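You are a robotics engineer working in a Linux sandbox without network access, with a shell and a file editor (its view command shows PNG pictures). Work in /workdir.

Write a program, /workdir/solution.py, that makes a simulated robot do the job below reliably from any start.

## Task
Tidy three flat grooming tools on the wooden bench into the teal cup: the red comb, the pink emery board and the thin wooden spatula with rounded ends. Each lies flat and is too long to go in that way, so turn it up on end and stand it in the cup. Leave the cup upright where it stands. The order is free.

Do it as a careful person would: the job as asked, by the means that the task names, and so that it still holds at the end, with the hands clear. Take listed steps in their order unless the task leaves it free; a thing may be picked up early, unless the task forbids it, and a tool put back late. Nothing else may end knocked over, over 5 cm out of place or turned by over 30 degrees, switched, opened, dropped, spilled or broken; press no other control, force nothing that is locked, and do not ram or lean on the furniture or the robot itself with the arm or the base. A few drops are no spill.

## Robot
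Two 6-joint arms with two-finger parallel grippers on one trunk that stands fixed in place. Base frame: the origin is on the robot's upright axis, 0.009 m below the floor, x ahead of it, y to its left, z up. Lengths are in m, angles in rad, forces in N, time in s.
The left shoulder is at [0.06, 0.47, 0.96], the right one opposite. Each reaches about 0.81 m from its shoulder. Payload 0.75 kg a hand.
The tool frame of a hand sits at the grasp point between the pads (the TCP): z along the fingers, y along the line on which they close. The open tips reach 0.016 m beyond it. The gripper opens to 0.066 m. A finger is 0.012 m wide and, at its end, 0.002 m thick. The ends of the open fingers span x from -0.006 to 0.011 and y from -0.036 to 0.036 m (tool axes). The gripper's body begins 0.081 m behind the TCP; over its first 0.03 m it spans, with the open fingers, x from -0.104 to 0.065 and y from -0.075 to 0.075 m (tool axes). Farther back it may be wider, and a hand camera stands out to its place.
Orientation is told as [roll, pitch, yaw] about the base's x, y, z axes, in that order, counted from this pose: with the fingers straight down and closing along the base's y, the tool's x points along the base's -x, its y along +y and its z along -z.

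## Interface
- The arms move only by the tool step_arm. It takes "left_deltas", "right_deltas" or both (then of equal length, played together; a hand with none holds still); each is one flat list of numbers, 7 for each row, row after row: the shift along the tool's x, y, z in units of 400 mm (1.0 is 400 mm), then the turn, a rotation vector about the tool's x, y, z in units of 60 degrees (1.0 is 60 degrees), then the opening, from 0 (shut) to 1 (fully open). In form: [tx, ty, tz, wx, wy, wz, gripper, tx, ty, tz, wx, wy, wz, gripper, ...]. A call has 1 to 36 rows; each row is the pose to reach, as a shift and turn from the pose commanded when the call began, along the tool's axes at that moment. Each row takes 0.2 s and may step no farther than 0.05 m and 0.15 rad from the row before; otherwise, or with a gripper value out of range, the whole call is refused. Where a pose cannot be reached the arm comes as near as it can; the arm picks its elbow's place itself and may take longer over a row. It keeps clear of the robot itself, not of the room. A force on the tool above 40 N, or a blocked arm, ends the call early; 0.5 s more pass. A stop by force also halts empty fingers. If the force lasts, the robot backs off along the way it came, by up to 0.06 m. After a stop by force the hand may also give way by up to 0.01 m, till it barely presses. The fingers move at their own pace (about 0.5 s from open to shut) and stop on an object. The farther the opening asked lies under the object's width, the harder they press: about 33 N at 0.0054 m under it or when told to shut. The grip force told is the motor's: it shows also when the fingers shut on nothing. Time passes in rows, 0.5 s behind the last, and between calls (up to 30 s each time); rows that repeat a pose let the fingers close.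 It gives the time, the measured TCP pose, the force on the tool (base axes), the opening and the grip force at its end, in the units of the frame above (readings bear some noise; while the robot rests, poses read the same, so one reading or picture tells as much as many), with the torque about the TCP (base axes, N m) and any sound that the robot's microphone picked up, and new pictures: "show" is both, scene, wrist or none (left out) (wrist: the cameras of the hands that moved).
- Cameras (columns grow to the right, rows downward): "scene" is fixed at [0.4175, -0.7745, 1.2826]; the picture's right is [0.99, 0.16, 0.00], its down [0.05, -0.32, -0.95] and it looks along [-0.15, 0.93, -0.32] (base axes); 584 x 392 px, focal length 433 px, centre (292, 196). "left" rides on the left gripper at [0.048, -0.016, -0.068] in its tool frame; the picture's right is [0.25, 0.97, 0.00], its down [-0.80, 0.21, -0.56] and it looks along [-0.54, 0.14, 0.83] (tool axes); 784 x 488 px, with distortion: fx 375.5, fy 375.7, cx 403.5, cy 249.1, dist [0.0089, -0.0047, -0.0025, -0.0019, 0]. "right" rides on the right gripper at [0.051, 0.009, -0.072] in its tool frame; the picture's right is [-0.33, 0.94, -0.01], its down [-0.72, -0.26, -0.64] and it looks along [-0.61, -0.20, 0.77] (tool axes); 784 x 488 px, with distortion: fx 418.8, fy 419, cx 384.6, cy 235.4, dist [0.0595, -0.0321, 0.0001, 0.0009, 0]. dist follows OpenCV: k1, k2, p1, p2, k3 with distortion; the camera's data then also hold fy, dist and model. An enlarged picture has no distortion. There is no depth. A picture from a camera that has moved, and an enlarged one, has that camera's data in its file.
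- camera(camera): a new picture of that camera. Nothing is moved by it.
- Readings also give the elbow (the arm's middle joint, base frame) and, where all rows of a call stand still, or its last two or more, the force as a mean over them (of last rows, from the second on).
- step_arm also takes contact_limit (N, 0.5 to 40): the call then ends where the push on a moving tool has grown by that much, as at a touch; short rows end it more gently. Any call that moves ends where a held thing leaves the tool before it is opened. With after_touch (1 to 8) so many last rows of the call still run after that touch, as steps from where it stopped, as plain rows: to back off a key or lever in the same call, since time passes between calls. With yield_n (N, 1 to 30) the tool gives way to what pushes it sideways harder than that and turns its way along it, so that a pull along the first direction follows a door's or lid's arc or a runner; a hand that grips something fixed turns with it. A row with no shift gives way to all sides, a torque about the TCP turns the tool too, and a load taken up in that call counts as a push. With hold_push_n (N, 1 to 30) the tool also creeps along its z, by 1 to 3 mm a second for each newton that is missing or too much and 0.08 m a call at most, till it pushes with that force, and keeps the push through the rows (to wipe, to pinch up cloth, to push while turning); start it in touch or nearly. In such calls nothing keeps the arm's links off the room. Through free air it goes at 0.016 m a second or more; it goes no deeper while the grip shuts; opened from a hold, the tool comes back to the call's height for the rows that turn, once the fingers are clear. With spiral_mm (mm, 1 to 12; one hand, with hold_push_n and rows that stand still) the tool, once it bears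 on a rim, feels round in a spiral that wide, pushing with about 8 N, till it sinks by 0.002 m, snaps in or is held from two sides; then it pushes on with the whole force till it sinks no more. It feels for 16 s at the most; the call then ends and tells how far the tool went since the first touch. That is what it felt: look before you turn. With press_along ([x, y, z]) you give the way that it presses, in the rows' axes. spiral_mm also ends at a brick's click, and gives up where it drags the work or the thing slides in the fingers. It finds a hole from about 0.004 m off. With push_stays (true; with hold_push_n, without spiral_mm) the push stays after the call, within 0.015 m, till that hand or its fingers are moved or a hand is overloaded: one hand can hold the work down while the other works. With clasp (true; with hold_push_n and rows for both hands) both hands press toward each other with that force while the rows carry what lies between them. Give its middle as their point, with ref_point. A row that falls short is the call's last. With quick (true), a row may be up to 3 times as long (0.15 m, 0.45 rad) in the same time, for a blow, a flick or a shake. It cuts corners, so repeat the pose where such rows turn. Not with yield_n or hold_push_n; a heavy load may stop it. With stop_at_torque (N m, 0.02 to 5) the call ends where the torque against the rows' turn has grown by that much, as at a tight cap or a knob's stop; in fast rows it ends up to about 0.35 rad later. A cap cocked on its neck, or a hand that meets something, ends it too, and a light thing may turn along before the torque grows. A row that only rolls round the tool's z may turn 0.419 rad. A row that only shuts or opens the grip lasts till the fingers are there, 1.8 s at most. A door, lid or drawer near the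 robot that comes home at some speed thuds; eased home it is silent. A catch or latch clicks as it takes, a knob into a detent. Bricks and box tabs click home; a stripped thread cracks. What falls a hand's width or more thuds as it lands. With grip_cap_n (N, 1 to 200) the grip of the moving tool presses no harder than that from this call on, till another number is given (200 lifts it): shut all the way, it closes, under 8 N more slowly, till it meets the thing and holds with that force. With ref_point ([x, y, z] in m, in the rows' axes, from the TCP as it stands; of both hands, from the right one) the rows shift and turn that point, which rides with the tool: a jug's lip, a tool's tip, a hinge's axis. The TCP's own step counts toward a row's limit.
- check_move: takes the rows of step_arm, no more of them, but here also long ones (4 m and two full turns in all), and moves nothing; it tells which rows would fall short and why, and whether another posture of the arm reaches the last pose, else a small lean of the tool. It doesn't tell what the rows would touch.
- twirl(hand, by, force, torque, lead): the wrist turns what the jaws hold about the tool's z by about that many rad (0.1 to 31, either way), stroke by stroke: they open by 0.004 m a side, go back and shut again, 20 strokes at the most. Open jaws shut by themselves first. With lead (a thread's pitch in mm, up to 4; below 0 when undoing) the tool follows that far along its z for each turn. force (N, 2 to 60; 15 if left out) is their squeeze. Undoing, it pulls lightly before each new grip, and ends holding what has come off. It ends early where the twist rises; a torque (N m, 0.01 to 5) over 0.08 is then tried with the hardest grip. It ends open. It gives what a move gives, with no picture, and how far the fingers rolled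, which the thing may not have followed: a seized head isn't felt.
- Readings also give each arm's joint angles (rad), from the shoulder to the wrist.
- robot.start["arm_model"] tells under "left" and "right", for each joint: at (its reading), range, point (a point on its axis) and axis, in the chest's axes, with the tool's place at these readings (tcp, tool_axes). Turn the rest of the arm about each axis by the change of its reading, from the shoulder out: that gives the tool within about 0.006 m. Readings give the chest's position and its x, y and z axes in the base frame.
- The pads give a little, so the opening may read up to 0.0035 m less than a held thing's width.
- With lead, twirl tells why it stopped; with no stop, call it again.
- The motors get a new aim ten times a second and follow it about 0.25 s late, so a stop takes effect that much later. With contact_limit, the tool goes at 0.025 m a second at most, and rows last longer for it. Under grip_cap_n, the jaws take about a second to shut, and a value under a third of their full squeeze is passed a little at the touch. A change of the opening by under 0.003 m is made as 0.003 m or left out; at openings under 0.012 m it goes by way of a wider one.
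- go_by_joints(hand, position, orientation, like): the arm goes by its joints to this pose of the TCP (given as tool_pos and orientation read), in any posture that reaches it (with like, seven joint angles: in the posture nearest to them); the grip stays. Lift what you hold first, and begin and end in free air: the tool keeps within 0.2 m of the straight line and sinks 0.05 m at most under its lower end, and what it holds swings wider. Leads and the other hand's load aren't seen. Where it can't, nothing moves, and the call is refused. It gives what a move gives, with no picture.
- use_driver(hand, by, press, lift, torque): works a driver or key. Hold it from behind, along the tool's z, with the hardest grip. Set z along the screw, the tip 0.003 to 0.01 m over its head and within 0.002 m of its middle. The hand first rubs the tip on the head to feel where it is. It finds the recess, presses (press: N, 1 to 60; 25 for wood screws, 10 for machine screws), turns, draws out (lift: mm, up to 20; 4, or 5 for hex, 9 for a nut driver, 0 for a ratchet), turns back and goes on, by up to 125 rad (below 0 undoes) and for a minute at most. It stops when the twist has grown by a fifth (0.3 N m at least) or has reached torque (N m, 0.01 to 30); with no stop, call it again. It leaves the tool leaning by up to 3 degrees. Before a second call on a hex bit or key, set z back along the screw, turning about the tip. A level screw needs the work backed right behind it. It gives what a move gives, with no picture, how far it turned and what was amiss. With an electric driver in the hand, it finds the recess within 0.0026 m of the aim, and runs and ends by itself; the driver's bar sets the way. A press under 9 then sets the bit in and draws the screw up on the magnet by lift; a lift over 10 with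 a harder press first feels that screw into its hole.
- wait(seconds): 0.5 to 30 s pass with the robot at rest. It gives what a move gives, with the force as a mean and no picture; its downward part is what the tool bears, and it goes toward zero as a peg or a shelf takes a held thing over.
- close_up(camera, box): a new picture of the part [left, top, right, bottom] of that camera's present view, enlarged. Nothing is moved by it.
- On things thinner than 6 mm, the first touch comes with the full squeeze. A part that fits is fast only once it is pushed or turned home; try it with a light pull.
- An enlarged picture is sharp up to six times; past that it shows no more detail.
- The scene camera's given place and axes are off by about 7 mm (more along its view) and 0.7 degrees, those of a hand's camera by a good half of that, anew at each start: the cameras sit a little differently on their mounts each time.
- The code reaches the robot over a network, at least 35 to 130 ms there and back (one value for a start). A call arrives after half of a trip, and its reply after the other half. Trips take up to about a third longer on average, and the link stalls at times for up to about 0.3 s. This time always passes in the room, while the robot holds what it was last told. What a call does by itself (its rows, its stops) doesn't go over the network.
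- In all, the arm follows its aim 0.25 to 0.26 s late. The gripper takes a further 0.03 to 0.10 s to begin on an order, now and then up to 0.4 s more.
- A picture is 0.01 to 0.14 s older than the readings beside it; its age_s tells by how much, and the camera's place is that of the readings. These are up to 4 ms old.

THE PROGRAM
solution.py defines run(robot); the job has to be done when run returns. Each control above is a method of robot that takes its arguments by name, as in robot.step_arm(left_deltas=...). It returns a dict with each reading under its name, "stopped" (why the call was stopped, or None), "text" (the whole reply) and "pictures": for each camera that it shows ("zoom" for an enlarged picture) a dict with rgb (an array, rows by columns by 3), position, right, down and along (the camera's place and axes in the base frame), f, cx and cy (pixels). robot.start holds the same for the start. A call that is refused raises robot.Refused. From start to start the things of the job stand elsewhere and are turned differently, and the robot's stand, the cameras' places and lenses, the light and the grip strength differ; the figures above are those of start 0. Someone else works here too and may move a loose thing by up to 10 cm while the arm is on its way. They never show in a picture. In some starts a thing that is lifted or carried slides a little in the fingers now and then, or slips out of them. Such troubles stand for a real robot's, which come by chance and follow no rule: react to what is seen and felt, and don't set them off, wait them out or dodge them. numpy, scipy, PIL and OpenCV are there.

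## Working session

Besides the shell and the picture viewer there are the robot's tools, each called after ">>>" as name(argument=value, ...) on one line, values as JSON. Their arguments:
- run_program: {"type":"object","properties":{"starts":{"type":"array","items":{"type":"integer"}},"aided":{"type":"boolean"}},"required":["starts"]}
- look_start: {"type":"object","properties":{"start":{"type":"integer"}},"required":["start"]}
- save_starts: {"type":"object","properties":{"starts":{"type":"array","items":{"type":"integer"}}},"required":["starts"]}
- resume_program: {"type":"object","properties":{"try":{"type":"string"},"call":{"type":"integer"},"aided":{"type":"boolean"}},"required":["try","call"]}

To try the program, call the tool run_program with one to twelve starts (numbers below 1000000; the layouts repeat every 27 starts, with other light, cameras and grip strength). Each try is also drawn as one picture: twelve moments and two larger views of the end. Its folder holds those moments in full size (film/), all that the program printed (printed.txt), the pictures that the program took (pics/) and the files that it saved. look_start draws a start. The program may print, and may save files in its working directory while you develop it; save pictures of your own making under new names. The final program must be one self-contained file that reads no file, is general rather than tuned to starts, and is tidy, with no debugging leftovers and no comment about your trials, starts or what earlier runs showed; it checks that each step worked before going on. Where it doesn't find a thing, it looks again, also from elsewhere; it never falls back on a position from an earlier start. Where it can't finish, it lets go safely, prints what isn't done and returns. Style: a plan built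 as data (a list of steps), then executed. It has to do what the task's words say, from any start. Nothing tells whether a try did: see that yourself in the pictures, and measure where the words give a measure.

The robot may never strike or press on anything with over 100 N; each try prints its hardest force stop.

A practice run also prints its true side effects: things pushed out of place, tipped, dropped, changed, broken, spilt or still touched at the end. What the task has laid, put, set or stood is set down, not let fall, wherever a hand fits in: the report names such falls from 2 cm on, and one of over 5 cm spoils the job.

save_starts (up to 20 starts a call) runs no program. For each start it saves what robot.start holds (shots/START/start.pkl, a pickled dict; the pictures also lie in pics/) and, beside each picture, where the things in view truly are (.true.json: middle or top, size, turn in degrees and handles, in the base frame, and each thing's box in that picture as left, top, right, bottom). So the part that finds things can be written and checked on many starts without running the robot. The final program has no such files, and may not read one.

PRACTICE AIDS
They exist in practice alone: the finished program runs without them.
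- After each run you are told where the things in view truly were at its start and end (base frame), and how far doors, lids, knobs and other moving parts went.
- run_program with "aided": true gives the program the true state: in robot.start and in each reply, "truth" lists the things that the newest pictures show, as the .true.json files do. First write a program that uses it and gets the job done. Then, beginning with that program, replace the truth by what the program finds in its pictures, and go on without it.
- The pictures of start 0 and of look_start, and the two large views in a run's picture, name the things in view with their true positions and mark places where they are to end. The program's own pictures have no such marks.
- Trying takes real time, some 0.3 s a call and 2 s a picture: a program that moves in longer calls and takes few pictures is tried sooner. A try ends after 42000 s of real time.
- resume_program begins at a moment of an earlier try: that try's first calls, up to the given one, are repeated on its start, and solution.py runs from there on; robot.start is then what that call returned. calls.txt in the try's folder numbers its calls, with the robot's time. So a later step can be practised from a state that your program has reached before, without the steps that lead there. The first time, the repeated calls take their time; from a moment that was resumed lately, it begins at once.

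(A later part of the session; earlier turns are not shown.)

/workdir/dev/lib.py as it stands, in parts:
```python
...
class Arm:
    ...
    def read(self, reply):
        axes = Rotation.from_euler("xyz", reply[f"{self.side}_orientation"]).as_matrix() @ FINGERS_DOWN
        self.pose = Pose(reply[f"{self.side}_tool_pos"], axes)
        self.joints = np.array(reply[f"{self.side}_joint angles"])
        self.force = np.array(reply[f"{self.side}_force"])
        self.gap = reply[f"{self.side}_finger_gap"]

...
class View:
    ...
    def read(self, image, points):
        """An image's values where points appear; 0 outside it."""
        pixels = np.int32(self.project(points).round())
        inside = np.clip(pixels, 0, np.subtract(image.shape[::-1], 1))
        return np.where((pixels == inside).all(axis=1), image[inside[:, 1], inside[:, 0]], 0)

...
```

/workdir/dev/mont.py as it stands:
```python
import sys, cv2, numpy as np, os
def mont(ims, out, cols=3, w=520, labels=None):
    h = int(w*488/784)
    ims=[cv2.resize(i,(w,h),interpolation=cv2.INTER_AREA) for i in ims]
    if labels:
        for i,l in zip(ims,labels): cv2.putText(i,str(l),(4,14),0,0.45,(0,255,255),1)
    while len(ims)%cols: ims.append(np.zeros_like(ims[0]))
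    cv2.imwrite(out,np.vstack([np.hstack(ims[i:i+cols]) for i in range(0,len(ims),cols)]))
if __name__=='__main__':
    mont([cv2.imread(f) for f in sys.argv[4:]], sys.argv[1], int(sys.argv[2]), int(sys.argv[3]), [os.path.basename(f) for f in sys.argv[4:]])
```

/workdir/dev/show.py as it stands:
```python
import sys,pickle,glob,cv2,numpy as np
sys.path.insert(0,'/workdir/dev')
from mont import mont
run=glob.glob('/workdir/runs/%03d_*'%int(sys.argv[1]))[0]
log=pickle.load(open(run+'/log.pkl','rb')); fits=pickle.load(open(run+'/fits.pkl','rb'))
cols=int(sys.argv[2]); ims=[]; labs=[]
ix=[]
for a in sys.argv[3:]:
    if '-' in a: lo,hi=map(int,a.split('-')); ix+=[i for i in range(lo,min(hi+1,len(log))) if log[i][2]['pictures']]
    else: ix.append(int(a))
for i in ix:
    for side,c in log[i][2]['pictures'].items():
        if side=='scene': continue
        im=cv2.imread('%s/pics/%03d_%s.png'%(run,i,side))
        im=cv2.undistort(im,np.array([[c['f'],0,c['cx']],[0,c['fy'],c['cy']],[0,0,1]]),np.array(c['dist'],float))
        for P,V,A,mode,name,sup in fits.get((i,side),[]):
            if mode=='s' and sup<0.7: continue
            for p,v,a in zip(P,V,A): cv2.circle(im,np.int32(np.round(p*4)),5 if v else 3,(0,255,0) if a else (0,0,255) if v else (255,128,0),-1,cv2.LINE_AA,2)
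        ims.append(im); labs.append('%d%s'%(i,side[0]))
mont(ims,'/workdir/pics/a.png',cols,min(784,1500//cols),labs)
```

```bash
cd /workdir && cat runs/006_start2/dbg.txt
```

```text
0   look l ['cu', 'co'] ?cu n149 s0.79 u1.9 | ?co n160 s1.00 u2.0 
0   look r ['cu', 'co', 'em', 'sp'] cu n145 s0.95 u1.2 | co n82 s1.00 u2.5 | ?em n160 s1.00 u1.0 | ?sp n160 s1.00 u0.8 
0 CLEAR_HANDS None t 0
5   look l ['co'] co n160 s1.00 u1.1 | ?sp n160 s0.93 u6.8[0.3 0.3] | ?sp n124 s0.95 u6.4[0.3] 
6   look r ['em', 'sp'] cu n14 s1.00 u0.5 | em n50 s1.00 u0.4 | sp n160 s0.98 u1.2[1.  0.7] | ?cu n14 s1.00 u0.6 | ?cu n4 s1.00 u0.7 
6 LOCATE comb t 8.7
6 APPROACH comb t 8.7
8   look l ['co', 'em'] co n79 s1.00 u0.7 | em n57 s1.00 u0.8 
10   look l ['co'] co n129 s1.00 u0.8 
13   look l ['co'] co n160 s0.99 u0.8 
14   grasp left lean 22 at [45.2 19.9 85. ]
14 PINCH comb t 22.4
20   feel True [-2.7 -2.  -2.3 -0.9 -0.2  0.1] Fz [ 6.5  6.9  6.8  8.3 14.2 19. ]
21   look l ['co'] co n160 s0.97 u0.7 
21   touch at 1.748917570927766 bench 0.849680221743995
21   at [-53.5   1.9   0.9] rot [-0.1 -0.7 -0.4] q [ 0.7  0.2  0.   2.1 -0.3  0.5  0.6]
22   gap 0.0321
22 LIFT comb t 30.4
24   look l ['co'] co^ n132 s0.99 u0.8 | ?cu n9 s1.00 u0.6  Eco[1.8 0.5 0.5] t0/1
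24    in hand [ 0.5 -0.1 -0.7  0.2 -0.4  0.1] tip [172.6 117.   31.7] F [ -0.5   2.  -10.9]
25 CARRY comb t 35.1
29   look r ['cu', 'co', 'em'] cu n142 s1.00 u1.0 | co^ n110 s1.00 u1.6 | em n45 s1.00 u1.2  Eco[ 0.6  0.6 -0.2] t83/98
29   stand az -134 way -1 stretch 0 aside 0.000 q [0.5 0.6 0.  0.9 1.3 1.8 1.6] watch yaw 91
29 LOWER comb t 44.6
30   look l ['cu', 'co', 'sp'] cu n71 s0.80 u1.0 | co^ n134 s0.89 u0.7[0.3 0.9] | sp n76 s1.00 u1.5 | ?em n77 s0.97 u0.9  Eco[-0.1 -0.7  2.1] t83/98
31   look r ['cu', 'co', 'em'] cu n142 s0.99 u1.0 | co^ n110 s0.99 u1.8 | em n42 s1.00 u0.9  Eco[-0.  -0.6  0.8] t83/98
31    in hand [-2.3  0.  -1.   1.9 -0.9  0.4] tip [  3.6   6.6 190.4] F [-23.1  12.4 -10.1]
34   look l ['cu', 'co', 'sp'] cu n89 s0.73 u0.5 | co^ n133 s0.87 u0.8[0.2 0.9] | sp n81 s1.00 u1.5 | ?em n75 s0.96 u0.9  Eco[-0.8 -0.9  2.9] t83/97
35   look r ['cu', 'co', 'em'] cu n142 s1.00 u0.6 | co^ n111 s1.00 u1.7 | em n42 s1.00 u0.6  Eco[-0.4 -1.   1.7] t83/97
35    in hand [-3.2  0.  -0.7  1.5 -0.9  0.3] tip [  8.5   7.2 189.2] F [ 23.1 -13.3   7.9]
38   look r ['cu', 'co', 'em'] cu n114 s0.96 u0.6 | co^ n160 s0.92 u2.1[0.6 1. ] | em n42 s1.00 u0.5  Eco[-0.2 -2.4  3.3] t82/97
38    in hand [-4.9  0.1 -1.3  3.5  0.4 -0.1] tip [  8.1   2.3 119.8] F [ 4.5 -2.6  5.9]
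41   look r ['cu', 'co', 'em'] cu n113 s0.98 u0.6 | co^ n156 s0.95 u1.3[0.7 1. ] | em n42 s1.00 u0.5  Eco[-0.3 -2.2  4.7] t82/96
41    in hand [-6.2  0.1 -1.2  3.9  1.1 -0.4] tip [ 7.8  5.1 86.1] F [-2.6  1.8  2.4]
51   feel True [-3.  -2.2 -1.7 -2.  -2.  -0.1 -0.1] Fz [5.2 4.3 3.9 5.2 4.5 7.5 7.7]
52   look r ['cu', 'co', 'em'] cu n99 s1.00 u0.4 | co^ n84 s0.94 u0.8 | em n42 s1.00 u0.5  Eco[-1.7 -3.5  4.3] t81/95
52    in hand [-6.1  0.1 -1.1  4.   3.4 -0.4] tip [ 5.2  2.2 11.1] F [-0.7  1.3  7.7]
52 RELEASE comb t 69.5
53   gap 0.045
55 CONFIRM comb t 74.9
56   look r ['cu', 'co', 'em'] cu n102 s1.00 u0.4 | co* n93 s0.97 u0.5 | em n42 s1.00 u0.5  Eco[-2.2 -5.9  5. ] t81/97
59   look l ['cu', 'co', 'em'] cu n124 s0.94 u0.7 | co* n88 s0.97 u2.5 | em n160 s1.00 u1.4 | ?sp n160 s0.92 u4.9[0.4 0.3] | ?sp n160 s0.92 u5.1[0.3 0.4]  Eco[-0.8  0.5  3.2] t83/97
59 LOCATE emery board t 82.6
59 APPROACH emery board t 82.6
62   look r ['em'] em n67 s1.00 u0.9  Eco[-0.8  0.5  3.2] t83/97
64   look r ['em'] em n134 s1.00 u0.6  Eco[-0.8  0.5  3.2] t83/97
66   look r ['em'] em n160 s1.00 u1.9  Eco[-0.9  0.5  3.2] t83/97
67   grasp right lean 27 at [ 45.3 -12.3  85.1]
67 PINCH emery board t 98.3
75   feel True [-0.7 -1.1 -0.7 -2.4 -0.3 -0.9 -0.7  0. ] Fz [3.4 3.6 4.6 3.8 4.8 5.1 8.  9.7]
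76   look r ['em'] em n160 s1.00 u0.7  Eco[-0.9  0.5  3.3] t83/97
76   touch at 1.5543512607616439 bench 0.8505200663200431
76   at [-45.6   1.1   0.7] rot [-0.4 -0.8  0.3] q [ 0.8  0.4  0.   1.8 -0.4  0.6  0.7]
77   gap 0.0171
77 LIFT emery board t 108.3
79   look r ['em'] em^ n68 s0.79 u1.0 | ?sp n160 s0.92 u2.7[0.9 0.1]  Eco[-0.9  0.5  3.2] t83/97 Eem[ 1.9  1.  -0.7] t0/1
79    in hand [-0.8 -0.4 -1.3  1.8 -0.1  0.3] tip [ 167.5 -149.8   34.7] F [ -1.9  -2.3 -10.6]
80 CARRY emery board t 112.8
85   look l ['cu', 'co', 'em', 'sp'] cu n97 s0.89 u0.7 | co* n68 s0.94 u0.7 | em^ n138 s0.97 u1.7 | sp n160 s1.00 u1.4  Eco[-0.7  1.3  2.6] t82/97 Eem[2.5 1.3 2.6] t83/97
85   stand az 11 way -1 stretch 0 aside 0.000 q [ 1.4  0.5  0.   1.  -1.1  1.3 -1.8] watch yaw -114
85 LOWER emery board t 125.1
86   look r ['em'] cu n14 s1.00 u0.3 | co* n18 s0.06 u0.1 | em^ n74 s0.96 u0.8[0.8] | ?co n41 s0.98 u1.1 | ?co* n18 s0.78 u1.1[0.3] | ?sp n70 s0.83 u1.0 | ?sp n57 s0.95 u1.1  Eco[-0.7  1.3  2.6] t82/97 Eem[3.9 1.6 2.1] t82/97
87   look l ['cu', 'co', 'em', 'sp'] cu n96 s0.91 u0.3 | co* n66 s0.92 u0.2 | em^ n138 s0.98 u1.5 | sp n160 s1.00 u1.3  Eco[-0.7  1.2  2.5] t82/97 Eem[2.  1.5 2.1] t83/97
87    in hand [-0.7 -0.7 -1.8 -0.8  0.7  0.6] tip [-16.6   0.6 184.1] F [ -2.1 -22.9  -8.4]
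90   look r ['em'] cu n17 s1.00 u1.2 | co* n34 s0.06 u1.1 | em^ n73 s1.00 u0.3 | ?co* n30 s0.83 u1.6[0.5]  Eco[-0.7  1.2  2.5] t82/97 Eem[2.9 1.6 1.5] t83/96
91   look l ['cu', 'co', 'em', 'sp'] cu n96 s0.91 u0.2 | co* n66 s0.92 u0.2 | em^ n136 s0.96 u1.2 | sp n160 s1.00 u1.3  Eco[-0.7  1.2  2.4] t82/97 Eem[1.8 1.7 1.2] t83/96
91    in hand [-0.7 -0.7 -1.8 -1.   1.2  0.3] tip [-12.6  -0.7 184.1] F [ 2.8 23.4  6. ]
94   look l ['cu', 'co', 'em', 'sp'] cu n88 s0.91 u0.3 | co* n55 s1.00 u0.4 | em^ n151 s0.83 u1.5[0.4 0.8] | sp n160 s1.00 u1.3  Eco[-0.4  1.1  2.4] t82/97 Eem[ 0.8 -0.6  1.3] t85/96
94    in hand [-1.1 -0.6 -1.8 -2.3 -1.3  1.4] tip [-17.3  -8.3 113.8] F [-0.5 -0.9  3.8]
98   look l ['cu', 'co', 'em', 'sp'] cu n84 s0.90 u0.3 | co* n42 s1.00 u0.3 | em^ n151 s0.79 u0.6[0.5 0.5] | sp n160 s1.00 u1.3  Eco[-0.2  1.3  2.4] t81/97 Eem[ 0.3 -1.1  1. ] t84/98
98    in hand [-1.  -0.6 -1.7 -2.7 -2.1  1.8] tip [-14.   -1.9  85.7] F [-0.5  4.5  5.7]
110   feel True [-1.3 -2.1 -2.2 -2.2 -1.5 -2.7 -1.4 -2.4 -0.1  0.1] Fz [5.3 4.1 5.4 4.5 5.3 4.6 5.5 5.5 6.9 7.9]
111   look l ['cu', 'co', 'em', 'sp'] cu n68 s0.88 u0.5 | co* n66 s0.92 u0.9 | em^ n66 s0.86 u1.2[0.3] | sp n160 s1.00 u1.4  Eco[0.3 1.7 2.2] t81/97 Eem[ 2.2  1.3 -0.4] t81/99
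111    in hand [ 0.2 -0.6 -1.3 -2.6 -0.7  2.1] tip [-10.6   1.2   3.8] F [-0.6  4.5  7.9]
111 RELEASE emery board t 150.7
112   gap 0.03
114 CONFIRM emery board t 156.2
115   look l ['cu', 'co', 'em', 'sp'] cu n61 s0.84 u0.2 | co* n66 s0.92 u0.2 | em* n76 s0.87 u0.6[0.2] | sp n160 s1.00 u1.4  Eco[0.4 0.9 2.1] t81/97 Eem[ 3.   2.  -0.7] t81/100
117   look r ['cu', 'co', 'em'] cu n71 s0.97 u0.9 | co* n86 s0.90 u1.4 | em* n76 s0.99 u1.6 | ?sp n54 s0.78 u1.8[0.1]  Eco[-0.5 -0.2  1.5] t81/97 Eem[ 2.6  1.4 -1.4] t79/100
117 LOCATE spatula t 161.1
117 APPROACH spatula t 161.1
121   look r ['cu', 'co', 'em', 'sp'] cu n65 s1.00 u0.9 | co* n73 s0.85 u1.0 | em* n56 s1.00 u0.9 | sp n63 s0.92 u2.1[0.6]  Eco[-0.6  0.1  1.8] t81/97 Eem[ 2.4  1.6 -0.7] t79/100
124   look r ['cu', 'sp'] cu n85 s0.75 u0.8 | co* n24 s0.88 u0.4 | sp n131 s1.00 u1.7 | ?em n160 s0.91 u5.0[1. 0.] | ?em n160 s0.91 u5.1[1. 0.]  Eco[-0.5  0.1  1.7] t81/97 Eem[ 2.5  1.6 -0.8] t79/100
127   look r ['sp'] cu n16 s1.00 u0.1 | sp n160 s0.97 u1.4[0.7 1. ] | ?cu n17 s1.00 u0.5 | ?cu n17 s1.00 u0.1 | ?co n160 s0.75 u1.0[0.6 0. ] | ?co n160 s0.79 u1.2[0.7 0. ] | ?em n160 s0.91 u5.4[1. 0.] | ?em n160 s0.92 u5.5[1. 0.]  Eco[-0.5  0.   1.9] t81/97 Eem[ 2.5  1.6 -0.7] t79/100
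128   grasp right lean 27 at [ 35.4 -26.9  85.1]
128 PINCH spatula t 183.1
134   feel True [-2.1 -2.7 -1.1 -2.1  0.   0. ] Fz [ 6.8  7.3  7.5  8.2 13.5 19.5]
135   look r ['sp'] cu n8 s1.00 u0.1 | sp n160 s0.98 u1.0[0.7 1. ] | ?cu n8 s1.00 u0.2 | ?cu n8 s1.00 u0.3 | ?co n160 s0.81 u0.7[0.8 0. ] | ?co n160 s0.76 u1.1[0.8 0. ] | ?em n160 s0.80 u5.4[1. 0.]  Eco[-0.5  0.   1.9] t81/97 Eem[ 2.5  1.6 -0.7] t79/100
135   touch at 0.9288811433804112 bench 0.850681634804778
135   at [-50.   -0.    0.6] rot [ 0.6 -0.4 -0.1] q [ 0.2  0.1  0.   2.3  0.7  0.8 -1.8]
136   gap 0.0171
136 LIFT spatula t 191.6
138   look r ['sp'] sp^ n66 s0.95 u0.8  Eco[-0.5  0.   1.9] t81/97 Eem[ 2.5  1.6 -0.7] t79/100 Esp[ 0.7  1.1 -0.3] t2/1
138    in hand [ 0.4 -0.2 -0.7  1.5 -1.5 -0.3] tip [   9.  -247.2   38.8] F [-2.  -0.7 -9.8]
139 CARRY spatula t 196.3
144   look l ['cu', 'co', 'em', 'sp'] cu n65 s0.83 u0.3 | co* n66 s0.92 u0.3 | em* n75 s0.85 u0.6[0.2] | sp^ n131 s0.95 u0.5  Eco[-0.3  0.   1.8] t81/97 Eem[ 2.8  1.9 -0.8] t79/100 Esp[2.6 2.2 1.5] t81/98
144   stand az 111 way -1 stretch 0 aside 0.000 q [0.7 0.5 0.  0.9 1.2 1.4 1.7] watch yaw -114
144 LOWER spatula t 210.4
145   look r ['em', 'sp'] cu n7 s1.00 u0.3 | em* n34 s0.94 u1.1 | sp^ n65 s0.92 u0.8 | ?co* n29 s0.72 u1.2[0.5]  Eco[-0.5  0.   1.9] t81/97 Eem[ 3.   2.  -0.9] t79/100 Esp[2.3 1.5 2.6] t83/98
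146   look l ['cu', 'co', 'em', 'sp'] cu n64 s0.83 u0.1 | co* n66 s0.92 u0.3 | em* n77 s0.87 u0.5[0.2] | sp^ n131 s0.95 u0.8  Eco[-0.5 -0.   1.9] t82/97 Eem[ 2.8  2.2 -0.9] t79/100 Esp[1.8 2.4 1.7] t82/98
146    in hand [ 0.1 -0.1 -1.2  0.5 -1.  -0.4] tip [ -1.3  -9.4 184.1] F [-19.6 -14.8  -9.1]
151   look r ['em', 'sp'] cu n7 s1.00 u0.2 | em* n31 s1.00 u0.4 | sp^ n64 s0.94 u0.2 | ?co* n29 s0.72 u1.2[0.5]  Eco[-0.5 -0.   1.9] t82/97 Eem[ 3.   2.4 -0.9] t79/100 Esp[1.1 2.9 1.4] t83/97
152   look l ['cu', 'co', 'em', 'sp'] cu n64 s0.83 u0.1 | co* n66 s0.94 u0.2 | em* n77 s0.86 u0.4[0.2] | sp^ n132 s0.95 u0.5  Eco[-0.4  0.   1.9] t82/97 Eem[ 3.   2.5 -0.9] t79/100 Esp[1.4 2.7 1.7] t83/97
152    in hand [-0.3 -0.1 -1.   0.8 -0.9 -0.4] tip [  2.3 -13.4 181.9] F [-18.3 -12.9  -9. ]
155   look l ['cu', 'co', 'em', 'sp'] cu n63 s0.83 u0.1 | co* n56 s0.82 u0.4[0.8] | em* n77 s0.87 u0.3[0.2] | sp^ n160 s0.71 u0.8[0.9 0. ]  Eco[-0.3 -0.   1.9] t82/97 Eem[ 3.   2.4 -0.9] t79/100 Esp[1.8 1.4 1.9] t83/97
155    in hand [-0.9 -0.1 -1.1  0.4 -0.9 -0.4] tip [  5.1 -13.1 117.2] F [4.9 2.1 5.9]
157   look l ['cu', 'co', 'em'] cu n63 s0.83 u0.1 | co* n56 s0.80 u0.4 | em* n77 s0.86 u0.3[0.2] | sp^ n160 s0.55 u0.5[0.7 0. ]  Eco[-0.2  0.   1.9] t82/97 Eem[ 3.1  2.4 -0.9] t79/100 Esp[2.  2.  3.4] t83/97
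158   look l ['cu', 'co', 'em'] cu n63 s0.83 u0.1 | co* n56 s0.84 u0.4 | em* n76 s0.86 u0.2[0.2] | sp^ n160 s0.51 u0.5[0.7 0. ]  Eco[-0.2  0.1  1.9] t82/97 Eem[ 3.1  2.3 -0.9] t79/100 Esp[2.1 2.  3.4] t83/97
159 CARRY spatula t 224.5
164   look l ['cu', 'co', 'em', 'sp'] cu n90 s0.94 u0.7 | co* n80 s1.00 u1.3 | em* n60 s0.90 u0.9[0.5] | sp^ n137 s0.93 u0.5  Eco[-0.5 -0.8  1.9] t83/97 Eem[ 2.1  0.6 -1.2] t79/100 Esp[ 2.2 -1.5  0.9] t83/97
164   stand az 81 way -1 stretch 0 aside -0.006 q [0.8 0.2 0.  1.5 1.1 0.7 1.9] watch yaw -57
164 LOWER spatula t 234.8
165   look r ['em', 'sp'] cu n19 s1.00 u0.6 | em* n72 s1.00 u1.2 | sp^ n75 s0.99 u1.4 | ?co* n49 s0.82 u1.6[0.4]  Eco[-0.4 -0.8  1.9] t83/97 Eem[ 1.9  0.7 -1.1] t79/100 Esp[2.5 0.7 0.6] t81/97
166   look l ['cu', 'co', 'em', 'sp'] cu n90 s0.94 u0.9 | co* n80 s1.00 u0.7 | em* n57 s0.86 u0.4[0.3] | sp^ n137 s0.91 u1.0  Eco[-0.2 -1.   1.9] t83/97 Eem[ 2.   0.3 -1. ] t79/100 Esp[ 3.2 -1.7  0.5] t83/97
166    in hand [ 1.2 -0.6 -2.1  4.1 -0.9 -0.3] tip [  3.3 -15.  185.8] F [14.5 12.4  4.4]
170   look r ['em', 'sp'] cu n19 s1.00 u0.6 | em* n69 s1.00 u0.5 | sp^ n68 s0.97 u0.4 | ?co* n59 s0.71 u1.5[0.3]  Eco[-0.2 -1.   1.9] t83/97 Eem[ 2.1  0.3 -1. ] t79/100 Esp[ 2.6 -0.8  1.2] t83/97
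171   look l ['cu', 'co', 'em', 'sp'] cu n92 s0.93 u0.5 | co* n81 s1.00 u0.3 | em* n57 s1.00 u1.1 | sp^ n137 s0.88 u0.5  Eco[ 0.1 -1.1  1.9] t83/97 Eem[ 2.4 -1.1 -0.6] t79/100 Esp[ 3.  -1.6  0.3] t83/97
171    in hand [ 1.6 -0.8 -2.6  4.  -1.2 -0.2] tip [  4.3 -15.  185.5] F [-12.5 -10.7  -6.1]
173   look l ['cu', 'co', 'em', 'sp'] cu n80 s0.95 u0.5 | co* n81 s1.00 u0.3 | em* n59 s1.00 u0.9 | sp^ n160 s0.88 u0.8  Eco[ 0.2 -1.2  1.9] t83/97 Eem[ 2.6 -1.9 -0.4] t79/100 Esp[ 2.7 -1.1  1.9] t82/98
173    in hand [ 0.2 -0.8 -2.6  4.7 -0.4 -0.4] tip [  2.8 -12.9 116.2] F [2.7 1.7 6.3]
177   look l ['cu', 'co', 'em', 'sp'] cu n75 s0.93 u0.5 | co* n81 s1.00 u0.3 | em* n59 s0.90 u0.6[0.5] | sp^ n160 s0.89 u0.6  Eco[ 0.2 -1.2  1.9] t83/97 Eem[ 2.7 -2.3 -0.3] t80/100 Esp[ 2.4 -1.6  3. ] t83/97
177    in hand [-0.3 -0.8 -2.5  5.1 -0.2 -0.7] tip [  2.2 -13.1  86.2] F [2.5 0.5 6.7]
189   feel True [-3.2 -1.2 -1.2 -2.2 -2.2 -2.9 -1.9 -0.1 -0.1] Fz [4.7 5.2 5.3 4.9 5.  5.9 6.3 6.8 7.6]
190   look l ['cu', 'co', 'em', 'sp'] cu n71 s0.97 u0.6 | co* n81 s1.00 u0.3 | em* n60 s0.97 u0.9 | sp^ n79 s0.95 u0.3  Eco[ 0.3 -1.4  1.8] t83/97 Eem[ 2.9 -3.  -0.2] t80/100 Esp[ 1.  -1.8  2.3] t83/97
190    in hand [-0.6 -0.8 -2.4  4.9 -0.3 -0.7] tip [  5.3 -14.4   6.5] F [-0.3  0.4  7.6]
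190 RELEASE spatula t 259.8
191   gap 0.03
193 CONFIRM spatula t 264.8
194   look l ['cu', 'co', 'em', 'sp'] cu n72 s0.96 u0.5 | co* n81 s1.00 u0.3 | em* n60 s0.87 u0.2[0.4] | sp* n86 s0.95 u1.0  Eco[ 0.3 -1.3  1.9] t83/97 Eem[ 2.8 -3.  -0.1] t80/100 Esp[-0.6  0.6  1.1] t82/99
197   look r ['cu', 'co', 'em', 'sp'] cu n75 s0.91 u0.4 | co* n77 s0.96 u0.8 | em* n60 s1.00 u1.3 | sp* n60 s0.63 u2.8  Eco[-0.2 -0.9  2.1] t83/97 Eem[ 1.6 -1.3  1. ] t79/100 Esp[-0.1 -0.9 -1.5] t81/99
197 CLEAR_HANDS None t 273.8
200   look l [] ?co n45 s0.82 u3.4[0.6] | ?sp n133 s0.95 u6.7[0.3]  Eco[-0.2 -0.9  2.1] t83/97 Eem[ 1.6 -1.3  1. ] t79/100 Esp[-0.1 -0.9 -1.5] t81/99
201   look r [] cu n16 s1.00 u0.2 | ?cu n20 s0.95 u1.1 | ?cu n26 s1.00 u0.5 | ?em n131 s0.85 u2.1 | ?em n129 s0.85 u4.0 | ?sp n160 s0.72 u2.4[0.4 0.3]  Eco[-0.2 -0.9  2.1] t83/97 Eem[ 1.6 -1.3  1. ] t79/100 Esp[-0.1 -0.9 -1.5] t81/99
201 END t 278.9 cpu 37.606962224 pics 60
```

View /workdir/runs/006_start2/film.png

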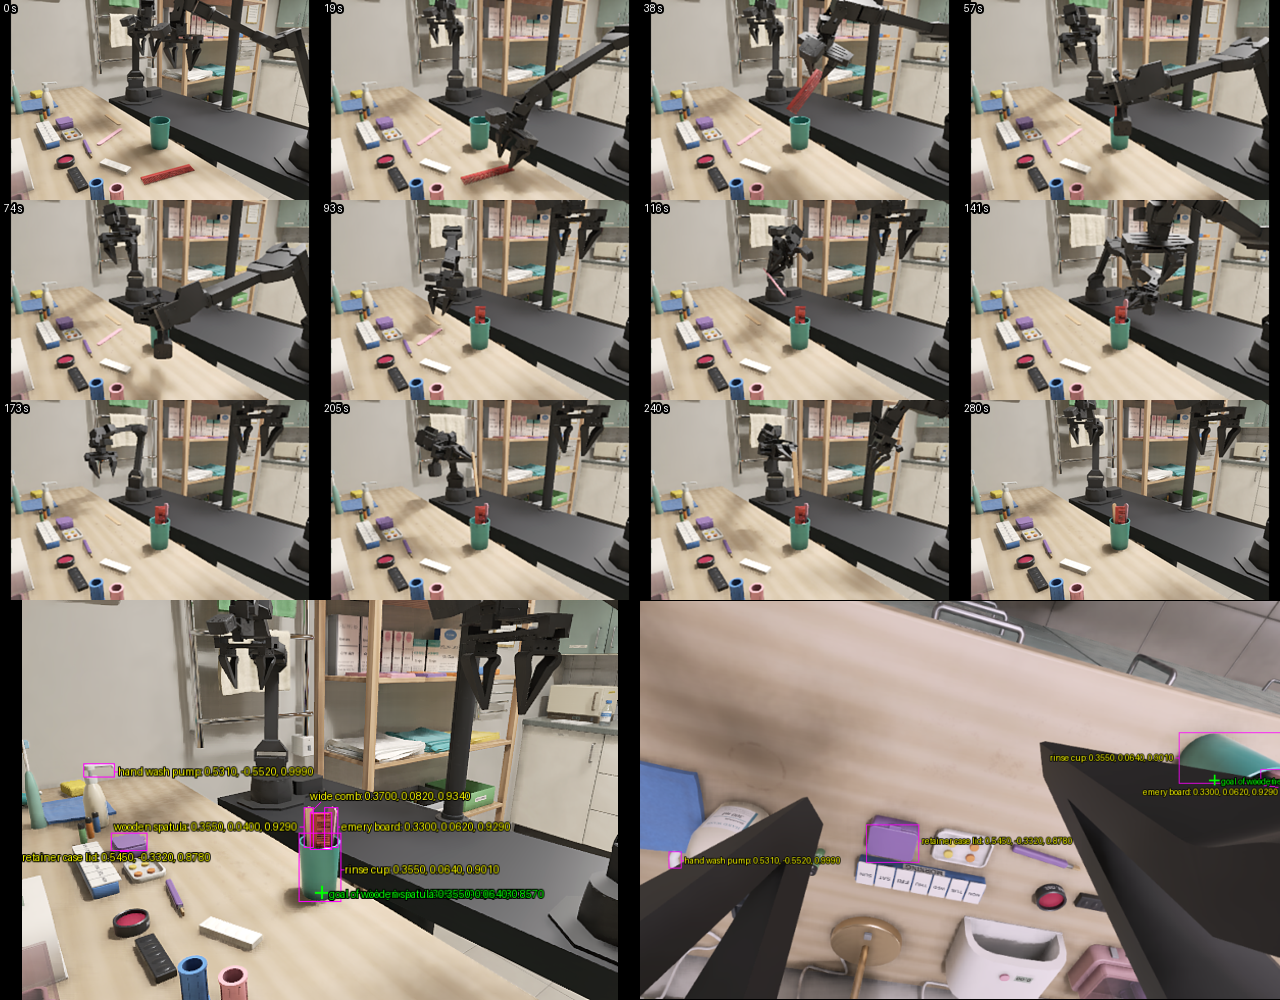

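```bash
cd /workdir && python3 dev/show.py 6 2 30 41 98 157 197 135 && echo ok
```

```text
[ WARN:0@0.015] global loadsave.cpp:275 findDecoder imread_('/workdir/runs/006_start2/pics/030_left.png'): can't open/read file: check file path/integrity
Traceback (most recent call last):
  File "/workdir/dev/show.py", line 15, in <module>
    im=cv2.undistort(im,np.array([[c['f'],0,c['cx']],[0,c['fy'],c['cy']],[0,0,1]]),np.array(c['dist'],float))
cv2.error: OpenCV(4.12.0) /io/opencv/modules/calib3d/src/undistort.dispatch.cpp:298: error: (-215:Assertion failed) dst.data != src.data in function 'undistort'
```

View /workdir/pics/a.png

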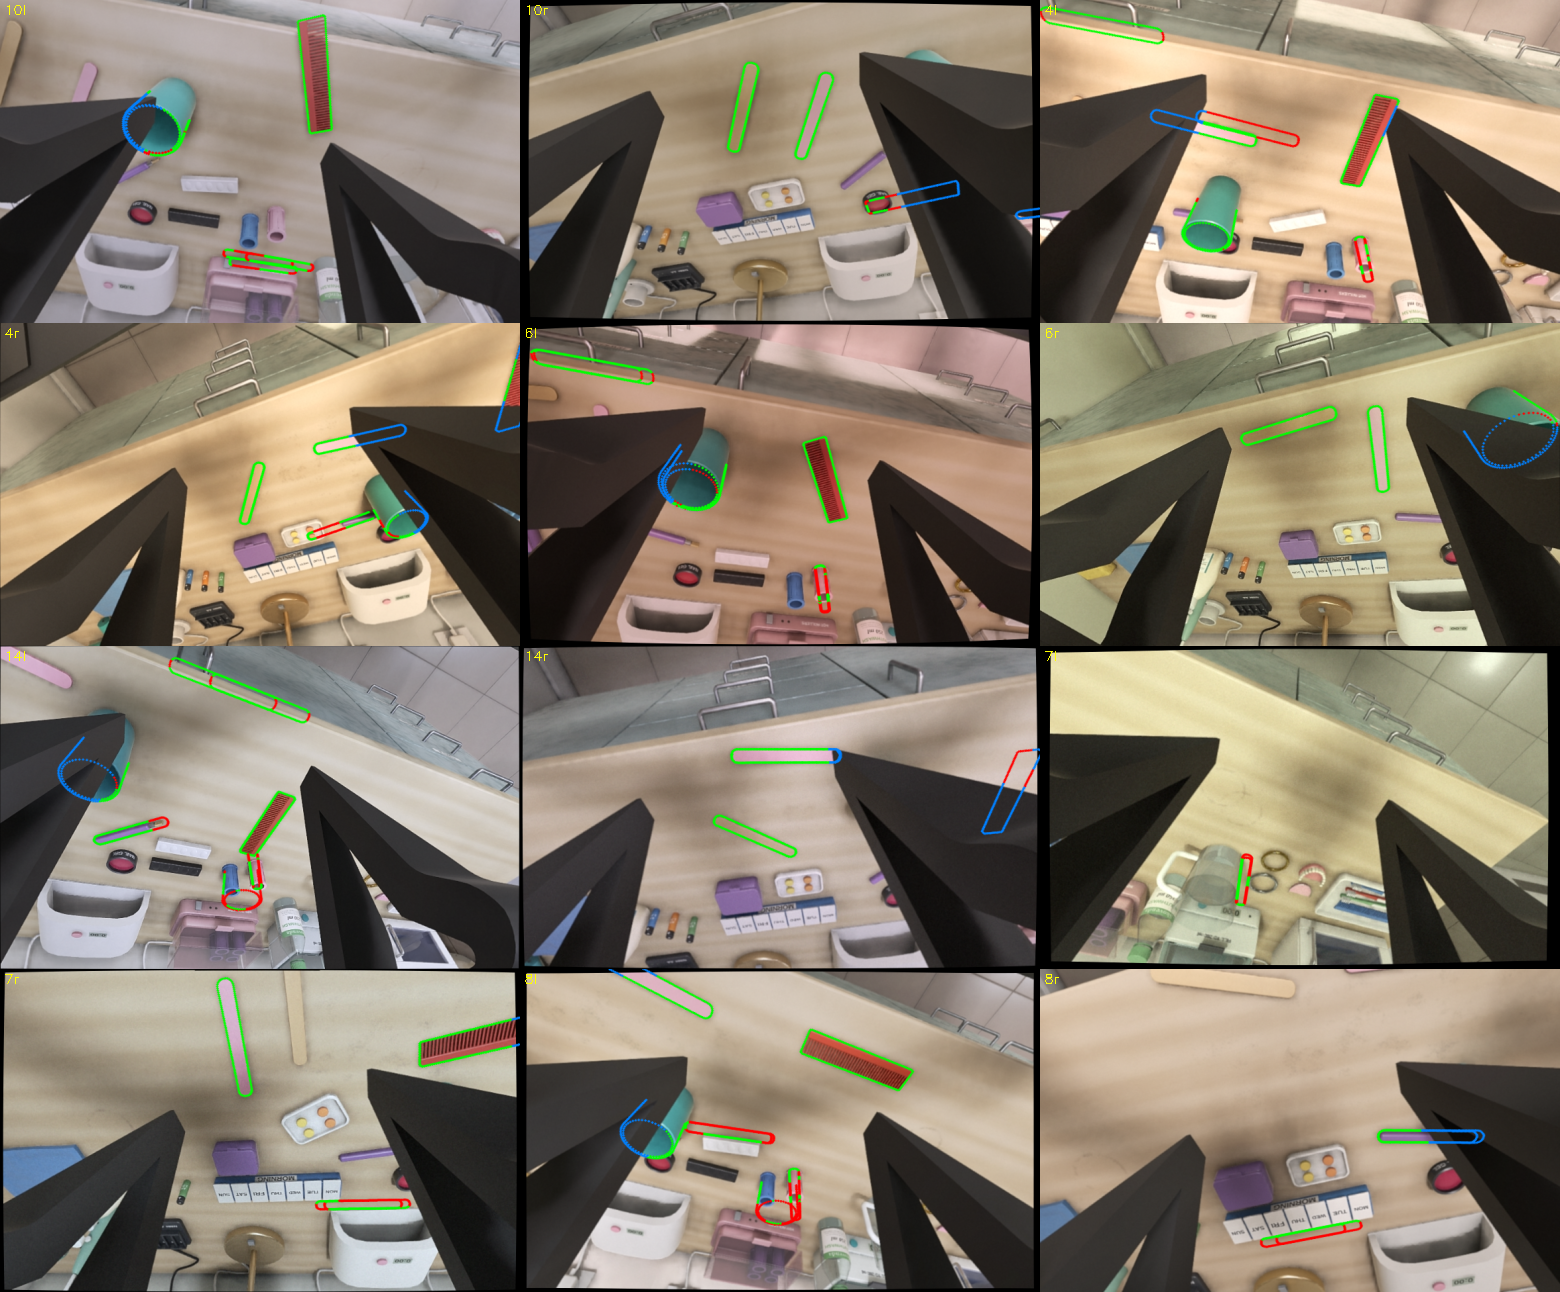

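```bash
cd /workdir && ls runs/006_start2/pics/*.png | xargs -n1 basename | tr '\n' ' '; sed -n 25,34p runs/006_start2/calls.txt | cut -c1-150
```

```text
000_left.png 000_right.png 000_scene.png 006_left.png 007_right.png 010_left.png 012_left.png 016_left.png 025_left.png 029_left.png 036_right.png 037_left.png 038_right.png 041_left.png 042_right.png 046_right.png 050_right.png 063_right.png 068_right.png 072_left.png 076_right.png 079_right.png 081_right.png 093_right.png 097_right.png 105_left.png 106_right.png 107_left.png 110_right.png 111_left.png 115_left.png 119_left.png 134_left.png 138_left.png 141_right.png 146_right.png 149_right.png 152_right.png 161_right.png 165_right.png 172_left.png 173_right.png 174_left.png 179_right.png 180_left.png 184_left.png 186_left.png 187_left.png 194_left.png 195_right.png 196_left.png 200_right.png 201_left.png 204_left.png 208_left.png 222_left.png 226_left.png 230_right.png 233_left.png 234_right.png 25 35.1 s step_arm
26 38.2 s step_arm
27 41.0 s step_arm
28 44.6 s step_arm
29 44.7 s camera
30 45.5 s camera
31 46.0 s camera
32 47.8 s step_arm
33 48.8 s step_arm
34 48.8 s camera
```

```bash
cd /workdir && python3 - <<'E'
p='dev/show.py'; s=open(p).read()
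s=s.replace("cols=int(","files=sorted(glob.glob(run+'/pics/*.png')); keys=[(i,s) for i,l in enumerate(log) for s in sorted(l[2]['pictures'])]; assert len(keys)==len(files),(len(keys),len(files)); files=dict(zip(keys,files))\ncols=int(")
s=s.replace("'%s/pics/%03d_%s.png'%(run,i,side)","files[i,side]")
open(p,'w').write(s)
E
rm -f pics/a.png; python3 dev/show.py 6 2 30 41 98 157 197 135 && echo ok
```

```text
ok
```

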